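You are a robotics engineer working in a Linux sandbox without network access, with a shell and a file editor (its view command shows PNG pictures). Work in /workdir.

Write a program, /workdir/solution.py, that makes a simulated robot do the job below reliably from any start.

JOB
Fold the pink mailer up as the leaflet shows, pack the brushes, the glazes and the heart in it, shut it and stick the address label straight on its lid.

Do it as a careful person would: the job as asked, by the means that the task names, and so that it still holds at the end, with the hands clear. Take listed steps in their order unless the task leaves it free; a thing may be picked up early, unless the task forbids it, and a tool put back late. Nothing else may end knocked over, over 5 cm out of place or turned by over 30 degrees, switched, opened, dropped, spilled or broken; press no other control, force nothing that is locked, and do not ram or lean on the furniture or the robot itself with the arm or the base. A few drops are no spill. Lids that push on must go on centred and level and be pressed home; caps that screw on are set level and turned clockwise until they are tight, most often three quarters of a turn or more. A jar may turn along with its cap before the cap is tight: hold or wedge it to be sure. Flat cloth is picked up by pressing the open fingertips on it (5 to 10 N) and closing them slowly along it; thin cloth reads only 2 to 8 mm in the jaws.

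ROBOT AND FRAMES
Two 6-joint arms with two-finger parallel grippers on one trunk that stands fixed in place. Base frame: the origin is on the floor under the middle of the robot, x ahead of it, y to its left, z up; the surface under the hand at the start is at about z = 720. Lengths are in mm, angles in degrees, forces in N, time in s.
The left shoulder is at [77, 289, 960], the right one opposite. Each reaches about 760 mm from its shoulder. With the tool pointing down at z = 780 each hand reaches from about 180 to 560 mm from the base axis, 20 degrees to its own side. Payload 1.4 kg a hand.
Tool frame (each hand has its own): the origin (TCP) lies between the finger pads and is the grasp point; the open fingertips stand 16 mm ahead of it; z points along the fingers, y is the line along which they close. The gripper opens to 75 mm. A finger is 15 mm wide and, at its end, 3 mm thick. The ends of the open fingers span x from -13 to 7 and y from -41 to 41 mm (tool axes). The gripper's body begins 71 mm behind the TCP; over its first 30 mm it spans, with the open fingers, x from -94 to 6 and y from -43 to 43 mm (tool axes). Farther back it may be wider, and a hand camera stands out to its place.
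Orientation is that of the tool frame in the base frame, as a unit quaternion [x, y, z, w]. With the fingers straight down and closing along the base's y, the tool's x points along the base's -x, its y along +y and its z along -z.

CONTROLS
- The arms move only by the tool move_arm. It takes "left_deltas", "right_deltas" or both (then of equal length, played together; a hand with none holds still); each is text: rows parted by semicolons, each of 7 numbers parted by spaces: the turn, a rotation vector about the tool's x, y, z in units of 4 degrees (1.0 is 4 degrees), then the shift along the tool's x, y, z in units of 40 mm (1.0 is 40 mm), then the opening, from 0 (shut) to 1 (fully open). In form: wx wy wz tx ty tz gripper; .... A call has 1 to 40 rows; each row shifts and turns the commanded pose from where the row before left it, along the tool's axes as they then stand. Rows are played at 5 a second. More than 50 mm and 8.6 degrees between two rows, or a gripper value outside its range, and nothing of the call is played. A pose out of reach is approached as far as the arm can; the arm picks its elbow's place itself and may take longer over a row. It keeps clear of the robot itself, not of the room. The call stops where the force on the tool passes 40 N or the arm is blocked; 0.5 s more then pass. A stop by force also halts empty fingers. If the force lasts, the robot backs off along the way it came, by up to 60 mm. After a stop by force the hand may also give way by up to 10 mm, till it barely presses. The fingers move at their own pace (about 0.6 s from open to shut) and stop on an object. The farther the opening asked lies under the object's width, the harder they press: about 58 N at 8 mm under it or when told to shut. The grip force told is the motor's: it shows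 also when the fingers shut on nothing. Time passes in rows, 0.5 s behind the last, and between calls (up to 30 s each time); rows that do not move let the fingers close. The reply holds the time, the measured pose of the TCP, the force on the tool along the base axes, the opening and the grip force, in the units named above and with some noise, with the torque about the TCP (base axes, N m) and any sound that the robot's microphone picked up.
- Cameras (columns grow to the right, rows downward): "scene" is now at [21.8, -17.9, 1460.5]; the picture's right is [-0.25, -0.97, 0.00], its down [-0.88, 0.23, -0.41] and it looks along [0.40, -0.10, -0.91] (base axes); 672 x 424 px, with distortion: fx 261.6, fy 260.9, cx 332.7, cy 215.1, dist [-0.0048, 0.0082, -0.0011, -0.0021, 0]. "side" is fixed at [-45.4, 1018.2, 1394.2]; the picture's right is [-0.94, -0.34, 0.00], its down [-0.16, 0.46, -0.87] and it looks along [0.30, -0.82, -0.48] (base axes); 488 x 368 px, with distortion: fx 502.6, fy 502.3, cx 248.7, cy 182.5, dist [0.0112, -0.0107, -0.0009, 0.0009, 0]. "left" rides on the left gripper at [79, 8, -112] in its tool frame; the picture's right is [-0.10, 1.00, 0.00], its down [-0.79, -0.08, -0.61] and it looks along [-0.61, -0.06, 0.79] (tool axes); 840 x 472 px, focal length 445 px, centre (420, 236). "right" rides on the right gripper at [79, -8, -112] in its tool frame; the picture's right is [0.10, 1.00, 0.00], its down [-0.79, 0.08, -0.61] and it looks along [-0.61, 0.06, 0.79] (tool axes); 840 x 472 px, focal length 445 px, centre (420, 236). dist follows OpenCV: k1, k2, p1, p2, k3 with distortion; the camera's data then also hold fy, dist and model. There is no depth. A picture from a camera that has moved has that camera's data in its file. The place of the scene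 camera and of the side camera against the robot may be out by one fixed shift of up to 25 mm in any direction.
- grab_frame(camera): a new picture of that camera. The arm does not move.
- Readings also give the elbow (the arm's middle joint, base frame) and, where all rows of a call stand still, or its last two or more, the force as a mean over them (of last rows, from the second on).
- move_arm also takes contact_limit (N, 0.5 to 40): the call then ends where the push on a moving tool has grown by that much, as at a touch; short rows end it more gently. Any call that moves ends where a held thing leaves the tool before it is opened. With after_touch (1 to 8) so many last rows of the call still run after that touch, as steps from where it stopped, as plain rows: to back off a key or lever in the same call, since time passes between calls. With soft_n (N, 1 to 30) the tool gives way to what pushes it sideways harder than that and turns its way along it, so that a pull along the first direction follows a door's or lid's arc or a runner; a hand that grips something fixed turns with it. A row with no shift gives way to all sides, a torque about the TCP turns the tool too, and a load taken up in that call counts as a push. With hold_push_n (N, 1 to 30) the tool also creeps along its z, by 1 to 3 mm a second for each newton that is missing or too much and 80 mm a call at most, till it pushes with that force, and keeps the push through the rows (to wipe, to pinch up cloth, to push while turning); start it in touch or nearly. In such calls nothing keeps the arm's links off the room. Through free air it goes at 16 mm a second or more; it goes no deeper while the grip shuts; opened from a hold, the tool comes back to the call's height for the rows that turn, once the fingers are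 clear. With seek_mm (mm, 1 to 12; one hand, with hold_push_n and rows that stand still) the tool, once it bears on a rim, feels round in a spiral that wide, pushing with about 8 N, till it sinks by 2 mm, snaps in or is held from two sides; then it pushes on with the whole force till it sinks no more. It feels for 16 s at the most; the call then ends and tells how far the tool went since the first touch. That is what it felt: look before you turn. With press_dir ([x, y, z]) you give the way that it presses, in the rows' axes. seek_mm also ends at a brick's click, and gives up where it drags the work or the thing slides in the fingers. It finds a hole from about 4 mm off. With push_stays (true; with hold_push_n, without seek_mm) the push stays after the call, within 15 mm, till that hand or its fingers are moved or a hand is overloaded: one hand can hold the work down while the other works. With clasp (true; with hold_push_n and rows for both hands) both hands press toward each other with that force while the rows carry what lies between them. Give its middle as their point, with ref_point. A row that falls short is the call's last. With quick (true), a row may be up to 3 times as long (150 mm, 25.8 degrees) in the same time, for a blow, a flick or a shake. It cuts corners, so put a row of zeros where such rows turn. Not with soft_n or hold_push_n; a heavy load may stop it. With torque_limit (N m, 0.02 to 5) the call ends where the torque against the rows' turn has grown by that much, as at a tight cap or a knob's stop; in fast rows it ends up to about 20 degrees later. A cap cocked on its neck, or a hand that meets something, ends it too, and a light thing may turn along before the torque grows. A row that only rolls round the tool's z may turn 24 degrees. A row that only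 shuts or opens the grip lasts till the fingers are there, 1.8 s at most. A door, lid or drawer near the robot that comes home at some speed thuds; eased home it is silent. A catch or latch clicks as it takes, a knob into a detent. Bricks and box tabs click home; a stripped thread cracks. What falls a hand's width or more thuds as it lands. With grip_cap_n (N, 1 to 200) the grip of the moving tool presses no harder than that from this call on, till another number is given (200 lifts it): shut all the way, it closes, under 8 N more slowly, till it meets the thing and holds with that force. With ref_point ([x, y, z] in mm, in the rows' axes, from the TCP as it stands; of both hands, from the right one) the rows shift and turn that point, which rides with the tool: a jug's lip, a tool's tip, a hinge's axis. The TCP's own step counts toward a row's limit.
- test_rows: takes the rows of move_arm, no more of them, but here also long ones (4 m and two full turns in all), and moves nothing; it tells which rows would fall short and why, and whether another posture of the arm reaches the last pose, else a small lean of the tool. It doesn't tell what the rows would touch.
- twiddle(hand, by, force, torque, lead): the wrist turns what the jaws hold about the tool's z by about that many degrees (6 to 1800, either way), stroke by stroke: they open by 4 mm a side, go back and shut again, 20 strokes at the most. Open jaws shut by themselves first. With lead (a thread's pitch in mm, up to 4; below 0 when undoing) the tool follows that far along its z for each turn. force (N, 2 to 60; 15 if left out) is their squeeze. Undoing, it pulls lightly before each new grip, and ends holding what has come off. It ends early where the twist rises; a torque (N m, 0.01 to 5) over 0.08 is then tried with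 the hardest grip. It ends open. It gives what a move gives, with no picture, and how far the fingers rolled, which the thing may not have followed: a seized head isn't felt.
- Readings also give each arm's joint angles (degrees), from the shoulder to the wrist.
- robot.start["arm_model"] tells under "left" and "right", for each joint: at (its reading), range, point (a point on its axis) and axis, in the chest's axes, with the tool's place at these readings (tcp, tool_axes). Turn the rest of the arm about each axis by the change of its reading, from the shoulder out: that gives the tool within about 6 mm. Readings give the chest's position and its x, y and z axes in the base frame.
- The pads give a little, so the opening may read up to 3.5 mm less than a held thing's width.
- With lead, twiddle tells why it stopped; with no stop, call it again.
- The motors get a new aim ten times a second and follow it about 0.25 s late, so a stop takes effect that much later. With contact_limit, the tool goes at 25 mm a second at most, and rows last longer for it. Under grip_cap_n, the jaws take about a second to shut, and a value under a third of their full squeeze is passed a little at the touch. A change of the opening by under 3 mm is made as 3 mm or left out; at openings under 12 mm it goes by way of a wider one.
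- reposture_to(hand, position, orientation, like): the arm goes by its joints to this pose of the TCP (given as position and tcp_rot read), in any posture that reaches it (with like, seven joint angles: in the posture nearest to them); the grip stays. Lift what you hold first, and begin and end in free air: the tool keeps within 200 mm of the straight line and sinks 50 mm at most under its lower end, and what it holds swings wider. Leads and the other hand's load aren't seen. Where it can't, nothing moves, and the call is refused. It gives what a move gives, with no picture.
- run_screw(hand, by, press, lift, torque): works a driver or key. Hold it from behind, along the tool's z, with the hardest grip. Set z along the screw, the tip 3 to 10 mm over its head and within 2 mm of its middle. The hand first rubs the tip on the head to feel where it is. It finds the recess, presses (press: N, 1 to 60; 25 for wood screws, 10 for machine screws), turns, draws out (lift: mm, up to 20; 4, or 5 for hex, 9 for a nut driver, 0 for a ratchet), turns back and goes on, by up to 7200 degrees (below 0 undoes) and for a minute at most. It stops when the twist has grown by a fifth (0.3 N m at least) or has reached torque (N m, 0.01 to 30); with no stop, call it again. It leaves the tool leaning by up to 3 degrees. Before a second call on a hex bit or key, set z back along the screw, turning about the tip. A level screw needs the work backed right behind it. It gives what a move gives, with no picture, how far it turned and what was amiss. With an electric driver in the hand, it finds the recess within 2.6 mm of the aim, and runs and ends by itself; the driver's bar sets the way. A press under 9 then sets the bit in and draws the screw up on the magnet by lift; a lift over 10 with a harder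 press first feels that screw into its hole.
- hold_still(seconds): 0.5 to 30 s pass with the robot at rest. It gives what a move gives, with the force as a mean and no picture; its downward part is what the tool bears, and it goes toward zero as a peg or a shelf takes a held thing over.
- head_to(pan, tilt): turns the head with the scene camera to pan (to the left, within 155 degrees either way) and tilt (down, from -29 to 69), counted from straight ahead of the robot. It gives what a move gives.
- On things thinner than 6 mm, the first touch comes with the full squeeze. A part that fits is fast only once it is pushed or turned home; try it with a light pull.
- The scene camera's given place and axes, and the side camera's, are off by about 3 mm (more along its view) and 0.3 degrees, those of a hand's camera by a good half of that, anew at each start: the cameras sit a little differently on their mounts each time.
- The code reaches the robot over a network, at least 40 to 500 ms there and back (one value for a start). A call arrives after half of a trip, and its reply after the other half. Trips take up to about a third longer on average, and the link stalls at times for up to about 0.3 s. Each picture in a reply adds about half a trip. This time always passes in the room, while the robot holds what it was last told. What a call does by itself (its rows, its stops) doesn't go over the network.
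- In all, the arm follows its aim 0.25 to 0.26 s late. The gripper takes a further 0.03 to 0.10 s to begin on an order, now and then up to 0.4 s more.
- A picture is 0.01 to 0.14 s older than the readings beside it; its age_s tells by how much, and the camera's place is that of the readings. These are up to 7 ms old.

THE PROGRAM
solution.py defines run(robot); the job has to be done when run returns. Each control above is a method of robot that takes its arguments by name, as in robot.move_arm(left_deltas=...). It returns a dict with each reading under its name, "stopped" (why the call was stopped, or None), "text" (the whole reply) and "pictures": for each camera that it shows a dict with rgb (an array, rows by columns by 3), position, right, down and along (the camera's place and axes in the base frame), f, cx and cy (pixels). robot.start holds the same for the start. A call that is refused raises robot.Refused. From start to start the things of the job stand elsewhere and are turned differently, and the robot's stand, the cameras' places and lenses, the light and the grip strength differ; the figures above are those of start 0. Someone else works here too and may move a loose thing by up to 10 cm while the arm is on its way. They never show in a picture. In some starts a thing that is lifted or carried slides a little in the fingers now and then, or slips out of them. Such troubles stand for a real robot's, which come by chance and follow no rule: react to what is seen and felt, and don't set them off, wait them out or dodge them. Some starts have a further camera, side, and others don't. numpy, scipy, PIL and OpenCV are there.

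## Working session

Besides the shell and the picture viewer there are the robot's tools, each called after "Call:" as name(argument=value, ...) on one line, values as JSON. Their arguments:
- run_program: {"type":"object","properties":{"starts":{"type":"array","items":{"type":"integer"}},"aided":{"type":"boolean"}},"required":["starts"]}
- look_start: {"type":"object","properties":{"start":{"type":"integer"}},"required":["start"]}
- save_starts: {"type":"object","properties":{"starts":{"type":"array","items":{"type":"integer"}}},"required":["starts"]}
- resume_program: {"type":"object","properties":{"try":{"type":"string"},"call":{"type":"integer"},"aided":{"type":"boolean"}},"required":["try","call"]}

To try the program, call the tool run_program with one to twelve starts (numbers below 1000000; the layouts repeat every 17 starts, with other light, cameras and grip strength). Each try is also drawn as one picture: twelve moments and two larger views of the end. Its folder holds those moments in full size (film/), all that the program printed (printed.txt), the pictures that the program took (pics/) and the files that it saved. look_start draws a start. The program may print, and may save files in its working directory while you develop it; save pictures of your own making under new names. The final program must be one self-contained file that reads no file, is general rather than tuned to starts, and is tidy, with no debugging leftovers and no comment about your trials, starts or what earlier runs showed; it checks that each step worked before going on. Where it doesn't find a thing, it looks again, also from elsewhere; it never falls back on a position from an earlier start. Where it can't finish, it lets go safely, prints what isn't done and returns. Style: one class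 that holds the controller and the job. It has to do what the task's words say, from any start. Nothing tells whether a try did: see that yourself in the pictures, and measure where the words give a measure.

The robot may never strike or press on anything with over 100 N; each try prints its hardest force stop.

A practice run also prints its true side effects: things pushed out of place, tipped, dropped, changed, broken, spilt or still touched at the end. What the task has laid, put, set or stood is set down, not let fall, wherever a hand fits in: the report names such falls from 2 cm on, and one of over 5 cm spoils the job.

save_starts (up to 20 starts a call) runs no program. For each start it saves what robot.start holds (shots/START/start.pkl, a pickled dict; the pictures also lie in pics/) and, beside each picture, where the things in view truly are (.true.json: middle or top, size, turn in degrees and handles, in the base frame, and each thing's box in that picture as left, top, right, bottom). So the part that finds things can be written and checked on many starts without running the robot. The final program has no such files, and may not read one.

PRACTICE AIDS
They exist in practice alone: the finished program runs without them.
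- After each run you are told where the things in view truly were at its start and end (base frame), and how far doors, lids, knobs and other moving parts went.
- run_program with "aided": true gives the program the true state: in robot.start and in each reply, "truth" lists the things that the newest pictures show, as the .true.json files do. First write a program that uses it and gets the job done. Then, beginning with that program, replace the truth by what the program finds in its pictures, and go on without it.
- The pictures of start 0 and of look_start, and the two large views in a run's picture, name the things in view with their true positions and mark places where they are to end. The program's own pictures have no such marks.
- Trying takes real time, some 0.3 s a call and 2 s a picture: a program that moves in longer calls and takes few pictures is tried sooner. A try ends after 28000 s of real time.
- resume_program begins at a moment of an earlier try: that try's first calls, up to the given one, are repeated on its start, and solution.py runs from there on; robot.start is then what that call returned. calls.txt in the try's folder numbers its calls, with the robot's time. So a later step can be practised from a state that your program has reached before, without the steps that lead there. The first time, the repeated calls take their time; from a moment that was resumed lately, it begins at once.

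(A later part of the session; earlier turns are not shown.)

```bash
cd /workdir; ls; ls dev; wc -l dev/*.py
```

```text
__pycache__
dev
pics
runs
shots
solution.py
start0
base.py
c0_head.py
c1_arm.py
c2_see.py
c3_move.py
c4_plan.py
c5_fold.py
dry.py
e1.py
e10.py
e11.py
e12.py
e2.py
e3.py
e4.py
e5.py
e6.py
e7.py
e8.py
e9.py
fake.py
harness.py
last.sh
lay.py
mk.sh
mont.py
old
p1.py
p2.py
rect.py
t1.py
t10.py
t11.py
t12.py
t13.py
t14.py
t15.py
t2.py
t3.py
t4.py
t5.py
t6.py
t7.py
t8.py
t9.py
    53 dev/base.py
   241 dev/c0_head.py
   122 dev/c1_arm.py
   182 dev/c2_see.py
    86 dev/c3_move.py
   158 dev/c4_plan.py
   185 dev/c5_fold.py
     5 dev/dry.py
    16 dev/e1.py
    15 dev/e10.py
     7 dev/e11.py
    26 dev/e12.py
    18 dev/e2.py
    18 dev/e3.py
    24 dev/e4.py
     8 dev/e5.py
    18 dev/e6.py
    23 dev/e7.py
    12 dev/e8.py
    40 dev/e9.py
    29 dev/fake.py
    88 dev/harness.py
    27 dev/lay.py
    21 dev/mont.py
    30 dev/p1.py
    40 dev/p2.py
    20 dev/rect.py
    28 dev/t1.py
    11 dev/t10.py
    20 dev/t11.py
    15 dev/t12.py
    10 dev/t13.py
     8 dev/t14.py
    16 dev/t15.py
    21 dev/t2.py
    61 dev/t3.py
    25 dev/t4.py
    35 dev/t5.py
    18 dev/t6.py
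    55 dev/t7.py
    21 dev/t8.py
    30 dev/t9.py
  1886 total
```

```bash
cd /workdir/dev; cat c0_head.py c1_arm.py
```

```text
"""Fold a roll-end mailer, pack it, shut it and label it, with two soft arms and their cameras."""
from types import SimpleNamespace

import cv2
import numpy as np
from scipy.ndimage import map_coordinates
from scipy.spatial.distance import cdist
from scipy.spatial.transform import Rotation

HANDS = ('left', 'right')
SIDE = {'left': -1, 'right': 1}     # sign of the mailer's X on each hand's side
TABLE = 720.0                       # height of the table top
CARD = 2.5                          # thickness of the card
TIP = 16.0                          # the fingertips stand this far ahead of the TCP
DOWN = np.diag([-1.0, 1.0, -1.0])   # tool pointing down, camera toward the robot
STIFFNESS = np.array([80, 80, 80, 10, 10, 10.0])            # of the joints, N m a radian
FRICTION = np.array([0.2, 0.6, 0.48, 0.25, 0.2, 0.22])      # degrees by which the joints trail
# A finger from its tip backward: z, the x of its sloping back, its thickness. Its front is at x = 7.
FINGER = ((16, -4, 2), (8, -11, 3.5), (0, -18, 5), (-9, -27, 7), (-19, -38, 11), (-30, -50, 15),
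          (-38, -72, 18), (-46, -95, 21), (-58, -95, 22))


class Failed(Exception):
    """A step of the job could not be done."""


# ---------------------------------------------------------------- geometry

def unit(v):
    v = np.asarray(v, float)
    return v / np.linalg.norm(v)


def turn(vector):
    """Rotation matrix of a rotation vector in degrees."""
    return cv2.Rodrigues(np.radians(np.asarray(vector, float)))[0]


def rx(a):
    return turn([a, 0, 0])


def ry(a):
    return turn([0, a, 0])


def rz(a):
    return turn([0, 0, a])


def rotvec(R):
    return np.degrees(Rotation.from_matrix(R).as_rotvec())


def pose(p=(0, 0, 0), R=np.eye(3)):
    T = np.eye(4)
    T[:3, :3], T[:3, 3] = R, p
    return T


def inverse(T):
    return pose(-T[:3, :3].T @ T[:3, 3], T[:3, :3].T)


def about(point, R):
    """The motion that turns by R about a point."""
    return pose(point - R @ point, R)


def apply(T, points):
    return np.asarray(points, float) @ T[:3, :3].T + T[:3, 3]


def nudge(v):
    return pose(v[:3], turn(v[3:6]))


def difference(A, B):
    """Shift and turn that lead from pose B to pose A, along the outer axes."""
    return np.r_[A[:3, 3] - B[:3, 3], rotvec(A[:3, :3] @ B[:3, :3].T)]


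def blend(A, B, share):
    d = difference(B, A) * share
    return pose(A[:3, 3] + d[:3], turn(d[3:]) @ A[:3, :3])


def between(A, B, step, swing):
    """Poses after A up to B, at most `step` mm and `swing` degrees apart."""
    d = difference(B, A)
    n = int(max(1, np.ceil(np.linalg.norm(d[:3]) / step), np.ceil(np.linalg.norm(d[3:]) / swing)))
    return [blend(A, B, i / n) for i in range(1, n + 1)]


def wrap(angle, period=360.0):
    return (angle + period / 2) % period - period / 2


def project(cam, T, points):
    """Pixels and depths of points, seen by a camera at pose T."""
    c = (points - T[:3, 3]) @ T[:3, :3]
    depth = np.maximum(c[..., 2], 1.0)
    x, y = c[..., 0] / depth, c[..., 1] / depth
    if cam.dist is not None:
        k1, k2, p1, p2, k3 = cam.dist
        r2 = np.minimum(x * x + y * y, 4.0)
        k = 1 + r2 * (k1 + r2 * (k2 + r2 * k3))
        x, y = (x * k + 2 * p1 * x * y + p2 * (r2 + 2 * x * x),
                y * k + 2 * p2 * x * y + p1 * (r2 + 2 * y * y))
    return np.stack([cam.fx * x + cam.cx, cam.fy * y + cam.cy], -1), c[..., 2]


def sample(image, uv, outside=np.nan):
    return map_coordinates(image, [uv[..., 1], uv[..., 0]], order=1, cval=outside)


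def prism(T, outline, low, high):
    """A convex, anticlockwise outline drawn out along the z of a frame."""
    corners = np.array(outline, float)
    edges = np.roll(corners, -1, 0) - corners
    normals = edges[:, ::-1] * [1, -1] / np.linalg.norm(edges, axis=1)[:, None]
    return SimpleNamespace(T=T, normals=normals, limits=(normals * corners).sum(1), low=low, high=high)


def block(T, length, width, low, high):
    return prism(T, np.array([(1, -1), (1, 1), (-1, 1), (-1, -1)]) * [length / 2, width / 2], low, high)


def distance(solid, points):
    p = (points - solid.T[:3, 3]) @ solid.T[:3, :3]
    across = (p[..., :2] @ solid.normals.T - solid.limits).max(-1)
    up = np.maximum(solid.low - p[..., 2], p[..., 2] - solid.high)
    return np.where((across > 0) & (up > 0), np.hypot(across, up), np.maximum(across, up))


PLATE = block(pose([-20, 0, 0]), 410, 1000, 785, 918)       # the slab that the arms stand on, with their margin


def tilted(forward, leftward, twist):
    """The tool pointing down, twisted about the vertical, its fingers then swung forward and to the left."""
    return turn([leftward, -forward, 0]) @ rz(twist) @ DOWN


def hand_shape(opening):
    """Balls (x, y, z, radius) that cover the hand, in the tool's frame."""
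    balls = [(x, s * (opening / 2 + y), z, 0)
             for z, back, thick in FINGER for x in np.linspace(back, 7, 2 + int(-back / 24))
             for s in (-1, 1) for y in (0, thick)]
    balls += [(x, y, -62, 6) for x in (-89, -45, 0) for y in (-44, 44)]
    balls += [(x, y, -84, 15) for x in (-79, -44, -9) for y in (-28, 0, 28)]
    balls += [(-44, 0, -118, 34), (-44, 0, -142, 34), (10, 0, -122, 16), (45, 0, -125, 18), (76, 0, -122, 26)]
    return np.array(balls, float)


SHUT_TIP = np.array([(x, s * np.interp(-z, -np.array(FINGER)[:, 0], np.array(FINGER)[:, 2]), z)
                     for z in np.arange(TIP, -46, -2) for s in (-1, 1)
                     for x in (7, np.interp(-z, -np.array(FINGER)[:, 0], np.array(FINGER)[:, 1]))])


# ---------------------------------------------------------------- the mailer
# Its frame: origin on the table under the middle of the floor, X to the right, Y toward the lid.

def make_panels():
    """Each panel: parent, a point on its crease, the crease's direction, outline in the flat blank."""
    def whole(half):
        return half + [(-x, y) for x, y in half[::-1]]

    panels = {
        'floor': (None, (0, 0), (1, 0), whole([(98.2, -59), (98.2, 59)])),
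        'front': ('floor', (0, -59), (-1, 0),
                  whole([(4, -111.5), (9, -115.5), (11, -121.9), (95, -121.9), (95, -59)])),
        'back': ('floor', (0, 59), (1, 0), whole([(95, 59), (95, 122)])),
        'lid': ('back', (0, 122), (1, 0), whole([(87.7, 122), (87.7, 236.5)])),
        'flap': ('lid', (0, 236.5), (1, 0),
                 whole([(82.7, 236.5), (82.7, 273), (80, 283), (72, 291.3), (61, 294.2)])),
    }
    ear = [(95, 62), (146, 62), (150, 66), (150, 104), (124, 118.3), (95, 120)]
    for hand, s in SIDE.items():
        for name, parent, x, outline in (
                ('front ear', 'front', 95, [(x, -y) for x, y in ear[::-1]]),
                ('back ear', 'back', 95, ear),
                ('outer', 'floor', 98.2, [(98.2, -60.5), (161.2, -60.5), (161.2, 60.5), (98.2, 60.5)]),
                ('top', hand + ' outer', 161.2,
                 [(161.2, -56.7), (168.2, -56.4), (168.2, 56.4), (161.2, 56.7)]),
                ('inner', hand + ' top', 168.2,
                 [(168.2, -56.4), (229.3, -53.5), (229.3, 53.5), (168.2, 56.4)]),
                ('wing', 'lid', 87.7, [(87.7, 124), (97, 126.3), (105, 130), (115, 138), (128.3, 152.7),
                                       (141.1, 174.5), (141.1, 212), (87.7, 230.5)])):
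            panels[f'{hand} {name}'] = (parent, (s * x, 0), (0, -s), [(s * u, v) for u, v in outline][::s])
    return panels


def rim_points(outline, spacing=4.0):
    """Points along an anticlockwise outline, with their outward normals."""
    points, normals = [], []
    corners = np.array(outline, float)
    for a, b in zip(corners, np.roll(corners, -1, 0)):
        length = np.linalg.norm(b - a)
        d = (b - a) / length
        for t in np.linspace(2, length - 2, int(length / spacing)):
            points.append([*(a + d * t), CARD / 2])
            normals.append([d[1], -d[0], 0])
    return np.array(points), np.array(normals)


PANELS = make_panels()
CREASES = [name for name in PANELS if name != 'floor']
HULLS = {name: prism(None, cv2.convexHull(np.float32(panel[3]))[:, 0], 0, CARD) for name, panel in PANELS.items()}
RIMS = {name: rim_points(panel[3]) for name, panel in PANELS.items()}


def crease_frame(name):
    """A frame on a panel's crease in the flat blank: x along the crease, y across the panel."""
    _, point, axis, _ = PANELS[name]
    return pose([*point, CARD / 2], rz(np.degrees(np.arctan2(axis[1], axis[0]))))


def panel_poses(angles):
    """For each panel the motion that takes it from the flat blank to its place at these crease angles."""
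    poses = {'floor': np.eye(4)}
    for name in CREASES:
        parent, point, axis, _ = PANELS[name]
        R = turn(np.array([*axis, 0]) * angles.get(name, 0.0))
        poses[name] = poses[parent] @ about(np.array([*point, CARD / 2]), R)
    return poses


# ---------------------------------------------------------------- what is estimated
# One Gaussian estimate holds the mailer's place and creases and the errors of the cameras and arms.

BOX = slice(0, 3)
FOLDS = slice(3, 3 + len(CREASES))
ERRORS = {'scene': slice(FOLDS.stop, FOLDS.stop + 6),
          'left': slice(FOLDS.stop + 6, FOLDS.stop + 26),
          'right': slice(FOLDS.stop + 26, FOLDS.stop + 46)}
STATES = ERRORS['right'].stop
SCENE_SPREAD = [12, 12, 15, 0.3, 0.3, 0.3]
# An arm's errors: six joint offsets, shift and tilt of its base, the camera's mount, sag of the wrist.
ARM_SPREAD = [0.7, 0.8, 0.6, 3, 2.5, 3, 9, 4, 2, 0.5, 0.6, 1.5, 1.5, 2.5, 0.2, 0.2, 0.2, 0.02, 0.2, 0.4]
SHOT_SPREAD = [0.4, 0.4, 0.4, 0.08, 0.08, 0.08]     # what differs from one picture to the next



class Packer:
    """The controller of the two arms, and the job."""

    def __init__(self, robot):
        self.robot = robot
        self.random = np.random.default_rng(0)
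        self.things = {}
        self.arms = {hand: self.read_model(robot.start, hand) for hand in HANDS}
        self.take(robot.start)
        self.x = np.zeros(STATES)
        spread = np.zeros(STATES)
        spread[ERRORS['scene']] = SCENE_SPREAD
        for hand in HANDS:
            spread[ERRORS[hand]] = ARM_SPREAD
        self.P = np.diag(np.maximum(spread, 0.01) ** 2)
        for hand, arm in self.arms.items():
            arm.grip = min(1.0, arm.opening / 75)
            self.resync(hand)

    # ------------------------------------------------------------ kinematics

    @staticmethod
    def read_model(start, hand):
        """The arm's measures, from its joints as they stand when all of them read zero."""
        model, used = start['arm_model'][hand], [0, 1, 3, 4, 5, 6]
        T, p = pose(start['chest position']), []
        for i in used:
            p.append(apply(T, model['point'][i]))
            T = T @ about(np.array(model['point'][i]), turn(unit(model['axis'][i]) * -model['at'][i]))
        tcp, fore = apply(T, model['tcp']), p[3] - p[2]
        return SimpleNamespace(
            limits=np.array(model['range'])[used], base=np.r_[p[0][:2], p[1][2]],
            links=np.array([p[1][0] - p[0][0], p[2][2] - p[1][2], np.linalg.norm(fore), p[5][2] - p[3][2]]),
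            bend=np.arctan2(-fore[0], fore[2]), wrist=np.array([p[5][0] - tcp[0], 0, -abs(tcp[1] - p[4][1])]),
            q=None, way=np.zeros(6), cargo=np.zeros((0, 4)))

    def take(self, reply):
        """Keeps the readings of a reply."""
        self.reply = reply
        for hand, arm in self.arms.items():
            q = np.array(reply[hand + '_joint angles'])[[0, 1, 3, 4, 5, 6]]
            if arm.q is not None:
                arm.way = np.where(np.abs(q - arm.q) > 0.25, np.sign(q - arm.q), arm.way)
            arm.q = q
            arm.read = pose(reply[hand + '_position'], Rotation.from_quat(reply[hand + '_tcp_rot']).as_matrix())
            arm.opening = reply[hand + '_opening']
            arm.force = np.array(reply[hand + '_contact_force'])

    def chain(self, hand, q):
        """The tool's pose and the joints' places and axes, for one or many sets of joint angles."""
        arm, s = self.arms[hand], SIDE[hand]
        a = np.moveaxis(np.radians(q), -1, 0)[..., None]
        up, sin, cos = np.array([0, 0, 1.0]), np.sin(a), np.cos(a)
        out, side = cos[0] * [1, 0, 0] + sin[0] * [0, s, 0], cos[0] * [0, s, 0] - sin[0] * [1, 0, 0]
        points = [arm.base + 0 * out, arm.base + arm.links[0] * out]
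        for length, pitch in zip(arm.links[1:], (a[1], a[1] + a[2] - arm.bend, a[1] + a[2] + a[3])):
            link, across = np.sin(pitch) * out + np.cos(pitch) * up, np.cos(pitch) * out - np.sin(pitch) * up
            points.append(points[-1] + length * link)
        z = sin[4] * link + cos[4] * side
        x = cos[5] * across - sin[5] * (cos[4] * link - sin[4] * side)
        T = np.zeros(z.shape[:-1] + (4, 4))
        T[..., :3, :3] = np.stack([x, np.cross(z, x), z], -1)
        T[..., :3, 3], T[..., 3, 3] = points[-1] - T[..., :3, :3] @ arm.wrist, 1
        return T, np.stack(points + points[-1:], -2), s * np.stack([up + 0 * z, side, side, side, across, z], -2)

    def solve(self, hand, T):
        """Joint angles for one or many poses, and how many degrees are left to the nearest limit."""
        arm, mirror = self.arms[hand], np.array([1, SIDE[hand], 1])
        w = (T[..., :3, 3] + T[..., :3, :3] @ arm.wrist - arm.base) * mirror
        q1 = np.arctan2(w[..., 1], w[..., 0])
        (xo, xs, xu), (zo, zs, zu) = [
            (v[..., 0] * np.cos(q1) + v[..., 1] * np.sin(q1), v[..., 1] * np.cos(q1) - v[..., 0] * np.sin(q1), v[..., 2])
            for v in (T[..., :3, 0] * mirror, T[..., :3, 2] * mirror)]
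        q5, pitch = np.arccos(np.clip(zs, -1, 1)), np.arctan2(zo, zu) % (2 * np.pi)
        sin, cos = np.sin(pitch), np.cos(pitch)
        q6 = np.arctan2(xs * np.sin(q5) - (xo * sin + xu * cos) * zs, xo * cos - xu * sin)
        offset, upper, fore, last = arm.links
        r, h = np.hypot(w[..., 0], w[..., 1]) - offset - last * sin, w[..., 2] - last * cos
        span = (r * r + h * h - upper ** 2 - fore ** 2) / (2 * upper * fore)
        elbow = np.arccos(np.clip(span, -1, 1))
        q2 = np.arctan2(r, h) - np.arctan2(fore * np.sin(elbow), upper + fore * np.cos(elbow))
        q = np.degrees(np.stack([q1, q2, elbow + arm.bend, pitch - q2 - elbow - arm.bend, q5, q6], -1))
        margin = np.minimum(q - arm.limits[:, 0], arm.limits[:, 1] - q).min(-1)
        return q, np.minimum(margin, (0.97 - span) * 100)

    def load(self, hand, q):
        """Roughly the torques of the arm's own weight about its joints, in N m."""
        T, p, axes = self.chain(hand, q)
        torque = np.zeros(6)
        for centre, mass, last in (((p[1] + p[2]) / 2, 1.4, 2), ((p[2] + p[3]) / 2, 1.0, 3),
                                   (p[4] - 40 * SIDE[hand] * axes[4], 0.8, 4), (apply(T, [-44, 0, -100]), 0.7, 6)):
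            moment = np.cross(centre - p[:last], [0, 0, -0.00981 * mass])
            torque[:last] += (moment * axes[:last]).sum(1)
        return torque - [0, 10, 5, 0.5, 0, 0]

    def flaws(self, hand, errors, load, way=0.0):
        """How the arm's base truly stands, and what the joints truly have beyond their readings."""
        sag = load * [0, 0.035 + errors[17], 0, 0.7 + errors[18], 0.4 + errors[19], 0]
        play = way * np.array([0.11, 0.03, 0, 0.01, 0.05, 0.04])
        tilt = turn([errors[9] - 0.35 * SIDE[hand], errors[10] - 1.0, 0])
        return pose(errors[6:9]) @ about(self.arms[hand].base - [0, 0, 41], tilt), errors[:6] + sag - play

    def offset(self, hand, q, errors=None, way=0.0, load=None):
        """The motion that leads from where the tool is read to where it truly is."""
        base, more = self.flaws(hand, self.x[ERRORS[hand]] if errors is None else errors,
                                self.load(hand, q) if load is None else load, way)
        true, read = self.chain(hand, np.array([q + more, q]))[0]
        return base @ true @ inverse(read)

    def tool(self, hand):
        """The best estimate of where the tool truly is."""
        arm = self.arms[hand]
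        return self.offset(hand, arm.q, way=arm.way) @ arm.read

    def joints_for(self, hand, goal):
        """Joint readings at which the tool truly is at the goal, and the margin to the limits."""
        errors = self.x[ERRORS[hand]]
        q, margin = self.solve(hand, inverse(self.flaws(hand, errors, np.zeros(6))[0]) @ goal)
        q = q - self.flaws(hand, errors, self.load(hand, q - errors[:6]))[1]
        return q, self.solve(hand, self.chain(hand, q)[0])[1] if margin > -3 else margin
```

```bash
cd /workdir/dev; cat c2_see.py c3_move.py
```

```text
    # ------------------------------------------------------------ pictures

    def shot(self, name):
        """A new picture, with its camera's data and the measures of colour that are used."""
        return self.develop(name, self.robot.grab_frame(camera=name)['pictures'][name])

    def develop(self, name, picture):
        R = Rotation.from_matrix(np.array([picture[k] for k in ('right', 'down', 'along')]).T).as_matrix()
        rgb = cv2.GaussianBlur(picture['rgb'].astype(np.float32), (0, 0), 0.8)
        light = rgb.mean(-1)
        cam = SimpleNamespace(
            name=name, told=pose(picture['position'], R), fx=picture['f'], fy=picture.get('fy', picture['f']),
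            cx=picture['cx'], cy=picture['cy'], dist=picture.get('dist'), raw=picture['rgb'], rgb=rgb,
            light=light, pink=(rgb[..., 0] + rgb[..., 2] - 2 * rgb[..., 1]) / (light + 8))
        if name in HANDS:
            arm = self.arms[name]
            cam.q, cam.way, cam.load = arm.q, arm.way, self.load(name, arm.q)
        cam.hidden = self.robot_mask(cam)
        return cam

    def camera(self, cam, x=None):
        """The true pose of a picture's camera."""
        e = (self.x if x is None else x)[ERRORS[cam.name]]
        if cam.name == 'scene':
            return pose(cam.told[:3, 3] + e[:3], turn(e[3:]) @ cam.told[:3, :3])
        return self.offset(cam.name, cam.q, e, cam.way, cam.load) @ cam.told @ nudge(e[11:17])

    def robot_mask(self, cam):
        """Where the robot may hide things in a picture."""
        T, mask = self.camera(cam), np.zeros(cam.light.shape, np.uint8)
        for hand, arm in self.arms.items():
            if hand != cam.name:
                p = self.chain(hand, arm.q)[1]
                for a, b in ((p[0], p[2]), (p[2], p[3]), (p[3], p[4])):
                    for centre in np.linspace(a, b, 12):
                        uv, depth = project(cam, T, centre)
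                        if depth > 60 and np.abs(uv).max() < 3000:
                            cv2.circle(mask, (int(uv[0]), int(uv[1])), int(cam.fx * 62 / depth), 1, -1)
        return mask.astype(np.float32)

    # ------------------------------------------------------------ following the mailer

    def box(self, x=None):
        x = self.x if x is None else x
        return pose([x[0], x[1], TABLE], rz(x[2]))

    def angles(self, x=None):
        return dict(zip(CREASES, (self.x if x is None else x)[FOLDS]))

    def assume(self, index, value, spread):
        """Replaces one entry of the estimate."""
        self.x[index] = value
        self.P[index, :] = self.P[:, index] = 0
        self.P[index, index] = spread ** 2

    def expect(self, angles, spread):
        for name, angle in angles.items():
            self.assume(FOLDS.start + CREASES.index(name), angle, spread)

    def loosen(self, shift, swing):
        """Allows for the mailer having slid."""
        self.P[BOX, BOX] += np.diag([shift, shift, swing]) ** 2.0

    def silhouette(self, cam, T, poses):
        """The mailer as a camera at T, in the mailer's frame, would see it."""
        mask = np.zeros(cam.light.shape, np.uint8)
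        for name, panel in PANELS.items():
            for z in (0.0, CARD):
                uv, depth = project(cam, T, apply(poses[name], [(*p, z) for p in panel[3]]))
                if depth.min() > 10:
                    cv2.fillPoly(mask, [np.round(uv * 8).astype(np.int32)], 1, shift=3)
        return mask.astype(np.float32)

    def outline(self, cam, T, poses):
        """Points of the mailer's outline in a picture: panel, place in the blank, pixel and normal."""
        mask, found = self.silhouette(cam, T, poses), []
        for k, name in enumerate(PANELS):
            points, normals = RIMS[name]
            eye = apply(inverse(poses[name]), T[:3, 3])
            points = points + [0, 0, CARD / 2 * np.sign(eye[2] - CARD / 2)]
            uv, depth = project(cam, T, apply(poses[name], points))
            along = project(cam, T, apply(poses[name], points + np.cross(normals, [0, 0, 1])))[0] - uv
            out = project(cam, T, apply(poses[name], points + normals))[0] - uv
            n = np.c_[along[:, 1], -along[:, 0]] / (np.linalg.norm(along, axis=1)[:, None] + 1e-9)
            n *= np.sign((n * out).sum(1))[:, None]
            gap = (2 + 3.5 * cam.fx / np.maximum(depth, 30))[:, None]
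            keep = ((depth > 30) & (sample(mask, uv + n * gap, 1) < 0.1) & (sample(mask, uv + n * 2 * gap, 1) < 0.1)
                    & (sample(mask, uv - n * 3, 0) > 0.9) & (sample(cam.hidden, uv, 1) < 0.1))
            found.append((np.full(keep.sum(), k), points[keep], uv[keep], n[keep]))
        return [np.concatenate(part) for part in zip(*found)]

    @staticmethod
    def pink_edges(cam, uv, n, reach):
        """Along each normal the nearest step from pink to something that is neither pink nor the robot."""
        widest = np.ceil(reach.max())
        t = np.arange(-widest - 3, widest + 3.1, 0.5)
        line = uv[:, None] + n[:, None] * t[None, :, None]
        pink, light = sample(cam.pink, line), sample(cam.light, line)
        inner, outer, t = pink[:, :-12], pink[:, 12:], t[6:-6]
        step = (pink * light)[:, 4:-8] - (pink * light)[:, 8:-4]
        good = ((inner > 0.15) & (inner - outer > 0.2) & (outer < 0.12) & (light[:, 12:] > 0.55 * light[:, :-12])
                & (np.abs(t) <= reach[:, None]))
        score = np.where(good, step * (1 - 0.4 * np.abs(t) / reach[:, None]), 0)
        best = np.nan_to_num(score).argmax(1)
        return score[np.arange(len(best)), best] > 4, uv + n * t[best][:, None]

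    def track(self, cams, rounds=9):
        """Fits the estimate to the mailer's outline in pictures. Returns how many points agree."""
        size = STATES + 6 * len(cams)
        start = np.r_[self.x, np.zeros(size - STATES)]
        prior = np.diag(np.r_[np.zeros(STATES), np.tile(SHOT_SPREAD, len(cams))] ** 2)
        prior[:STATES, :STATES] = self.P
        x, P, known, agree = start.copy(), prior, np.linalg.inv(prior), 0
        for turn_no in range(rounds):
            H, g, agree = known.copy(), known @ (start - x), 0
            for k, cam in enumerate(cams):
                own = slice(STATES + 6 * k, STATES + 6 * k + 6)
                panel, points, uv, n, J = self.outline_slopes(cam, x, own)
                if len(uv) == 0:
                    continue
                doubt = np.sqrt(np.einsum('ij,jk,ik->i', J, prior, J))
                reach = np.clip(2.5 * doubt * 0.62 ** turn_no, 3, 70)
                found, seen = self.pink_edges(cam, uv, n, reach)
                miss = ((seen - uv) * n).sum(1)
                weight = found / (1 + (miss / (0.35 * reach)) ** 2) / np.maximum(1.5, 0.3 * reach) ** 2
                H += J.T @ (J * weight[:, None])
                g += J.T @ (weight * miss)
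                agree += int((found & (np.abs(miss) < 1.5)).sum())
            P = np.linalg.inv(H)
            x += P @ g
        self.x, self.P = x[:STATES], P[:STATES, :STATES]
        return agree

    def outline_slopes(self, cam, x, own):
        """The outline at an estimate, and how far it moves along its normals with each entry."""
        def view(x):
            return inverse(self.box(x)) @ self.camera(cam, x) @ nudge(x[own])

        T, poses = view(x), panel_poses(self.angles(x))
        panel, points, uv, n = self.outline(cam, T, poses)
        frames = np.array(list(poses.values()))[panel]
        places = np.einsum('nij,nj->ni', frames[:, :3, :3], points) + frames[:, :3, 3]
        J = np.zeros((len(uv), len(x)))
        for i in np.r_[BOX, ERRORS[cam.name], own]:
            other = x.copy()
            other[i] += 0.01
            J[:, i] = ((project(cam, view(other), places)[0] - uv) * n).sum(1) / 0.01
        for k, name in enumerate(PANELS):
            while PANELS[name][0] and (panel == k).any():
                parent, point, axis, _ = PANELS[name]
                axis, arm = poses[parent][:3, :3] @ [*axis, 0], places[panel == k] - apply(poses[parent], [*point, 1])
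                moved = project(cam, T, places[panel == k] + np.radians(0.1) * np.cross(axis, arm))[0]
                J[panel == k, FOLDS.start + CREASES.index(name)] = ((moved - uv[panel == k]) * n[panel == k]).sum(1) * 10
                name = parent
        return panel, points, uv, n, J

    def top_view(self, cam, image, frame, half, scale, height=0.0):
        """A picture redrawn as seen from above, on a plane of a frame; `scale` is mm a pixel."""
        X, Y = np.meshgrid(np.arange(-half[0], half[0] + 0.1, scale), np.arange(-half[1], half[1] + 0.1, scale))
        uv, depth = project(cam, self.camera(cam), apply(frame, np.stack([X, Y, np.full_like(X, height)], -1)))
        uv[depth < 20] = -99
        uv = np.clip(uv, -99, 9999).astype(np.float32)
        return cv2.remap(image, uv[..., 0], uv[..., 1], cv2.INTER_LINEAR)

    def search_blank(self, cam):
        """The place and turn of the flat blank, sought over the whole table."""
        frame, half, scale = pose([400, 0, TABLE]), (620, 780), 5.0
        vote = np.where(cam.pink > 0.17, 1.0, np.where(cam.light > 75, -1.0, 0.0)) * (1 - cam.hidden)
        view = self.top_view(cam, vote.astype(np.float32), frame, half, scale)
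        best = (-1.0, None)
        for yaw in range(0, 360, 3):
            shape = np.zeros((129, 129), np.uint8)
            for panel in PANELS.values():
                corners = np.array(panel[3]) @ rz(yaw)[:2, :2].T / scale + 64
                cv2.fillPoly(shape, [np.round(corners * 8).astype(np.int32)], 1, shift=3)
            shape = 2.0 * shape - cv2.dilate(shape, np.ones((9, 9)))
            _, score, _, (u, v) = cv2.minMaxLoc(cv2.matchTemplate(view, shape.astype(np.float32), cv2.TM_CCORR))
            if score / np.abs(shape).sum() > best[0]:
                best = (score / np.abs(shape).sum(),
                        [400 - half[0] + (u + 64) * scale, -half[1] + (v + 64) * scale, wrap(yaw)])
        return best


    # ------------------------------------------------------------ motion

    def resync(self, hand):
        """Takes the place where the arm stands as its aim."""
        arm = self.arms[hand]
        arm.command, arm.goal, arm.aim = arm.read, self.tool(hand), arm.q.copy()
        arm.trim, arm.drag, arm.push, arm.bearing = np.zeros(6), np.zeros(6), np.zeros(3), np.array([1.5, 0, TIP])

    def command_for(self, hand, q, push):
        """The pose to command so that the joints come to q and the fingertips push with a force."""
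        arm = self.arms[hand]
        arm.drag = np.clip(arm.drag + (q - arm.aim) * 4, -1, 1)
        arm.aim, arm.push = q, push
        T, points, axes = self.chain(hand, q)
        torque = (np.cross(apply(T, arm.bearing) - points, push) * axes).sum(1) / 1000
        return self.chain(hand, q + arm.trim + arm.drag * FRICTION + np.degrees(torque / STIFFNESS))[0]

    def drive(self, aims, grips=None, pushes=None, **options):
        """Leads the arms through lists of joint angles; all begin and end together."""
        count = max(len(qs) for qs in aims.values())
        commands = {}
        for hand, qs in aims.items():
            arm = self.arms[hand]
            qs = np.array([arm.aim, *qs])
            qs = np.array([np.interp(np.linspace(0, 1, count + 1), np.linspace(0, 1, len(qs)), q) for q in qs.T]).T
            push = np.linspace(arm.push, (pushes or {}).get(hand, arm.push), count + 1)
            commands[hand] = [self.command_for(hand, q, force) for q, force in zip(qs[1:], push[1:])]
            arm.grip = (grips or {}).get(hand, arm.grip)
        rows = {hand: [] for hand in aims}
        for k in range(count):
            parts = max(len(between(self.arms[hand].command, commands[hand][k], 45, 8)) for hand in aims)
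            for hand in aims:
                arm = self.arms[hand]
                for part in range(parts, 0, -1):
                    command = blend(arm.command, commands[hand][k], 1 / part)
                    D, arm.command = inverse(arm.command) @ command, command
                    rows[hand].append(' '.join(f'{v:.5f}' for v in (*rotvec(D[:3, :3]) / 4, *D[:3, 3] / 40, arm.grip)))
        for k in range(0, len(next(iter(rows.values()))), 40):
            self.send({hand: r[k:k + 40] for hand, r in rows.items()}, **options)

    def send(self, rows, **options):
        self.take(self.robot.move_arm(**{hand + '_deltas': '; '.join(r) for hand, r in rows.items()}, **options))
        if self.reply['stopped'] or 'out of reach' in self.reply['text']:
            for hand in rows:
                self.resync(hand)
            raise Failed('an arm was stopped: ' + str(self.reply['stopped'] or 'out of reach'))

    def play(self, paths, grips=None, pushes=None, step=15.0, swing=4.0, **options):
        """Leads hands straight from pose to pose."""
        aims = {}
        for hand, path in paths.items():
            goals = [self.arms[hand].goal]
            for T in path:
                goals += between(goals[-1], T, step, swing)
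            aims[hand], margins = zip(*[self.joints_for(hand, T) for T in goals[1:]])
            if min(margins) < -0.5:
                raise Failed(f'the {hand} arm cannot reach {goals[-1][:3, 3].round()}')
        for hand, path in paths.items():
            self.arms[hand].goal = path[-1]
        self.drive(aims, grips, pushes, **options)

    def move(self, hand, *path, opening=None, push=None, **options):
        self.play({hand: path or [self.arms[hand].goal]}, None if opening is None else {hand: opening / 75},
                  None if push is None else {hand: np.array(push, float)}, **options)

    def miss(self, hand):
        """How far the fingertips are from their goal, in the mailer's axes."""
        return self.box()[:3, :3].T @ (apply(self.tool(hand), [0, 0, TIP]) - apply(self.arms[hand].goal, [0, 0, TIP]))

    def settle(self, *hands, within=1.0, tries=3):
        """Takes out what friction, sag and light loads leave between the hands and their goals."""
        for _ in range(tries):
            aims = {}
            for hand in hands:
                arm = self.arms[hand]
                if np.linalg.norm(self.miss(hand)) > within:
                    arm.aim = self.joints_for(hand, arm.goal)[0]
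                    short = arm.aim - arm.q
                    turned = (np.abs(short) > 0.12) & (short * arm.drag < 0)
                    arm.trim = np.clip(arm.trim + np.where(turned, 0, short), -2.5, 2.5)
                    arm.drag = np.where(turned, np.sign(short), arm.drag)
                    aims[hand] = [arm.aim]
            if not aims:
                return
            self.drive(aims)
```

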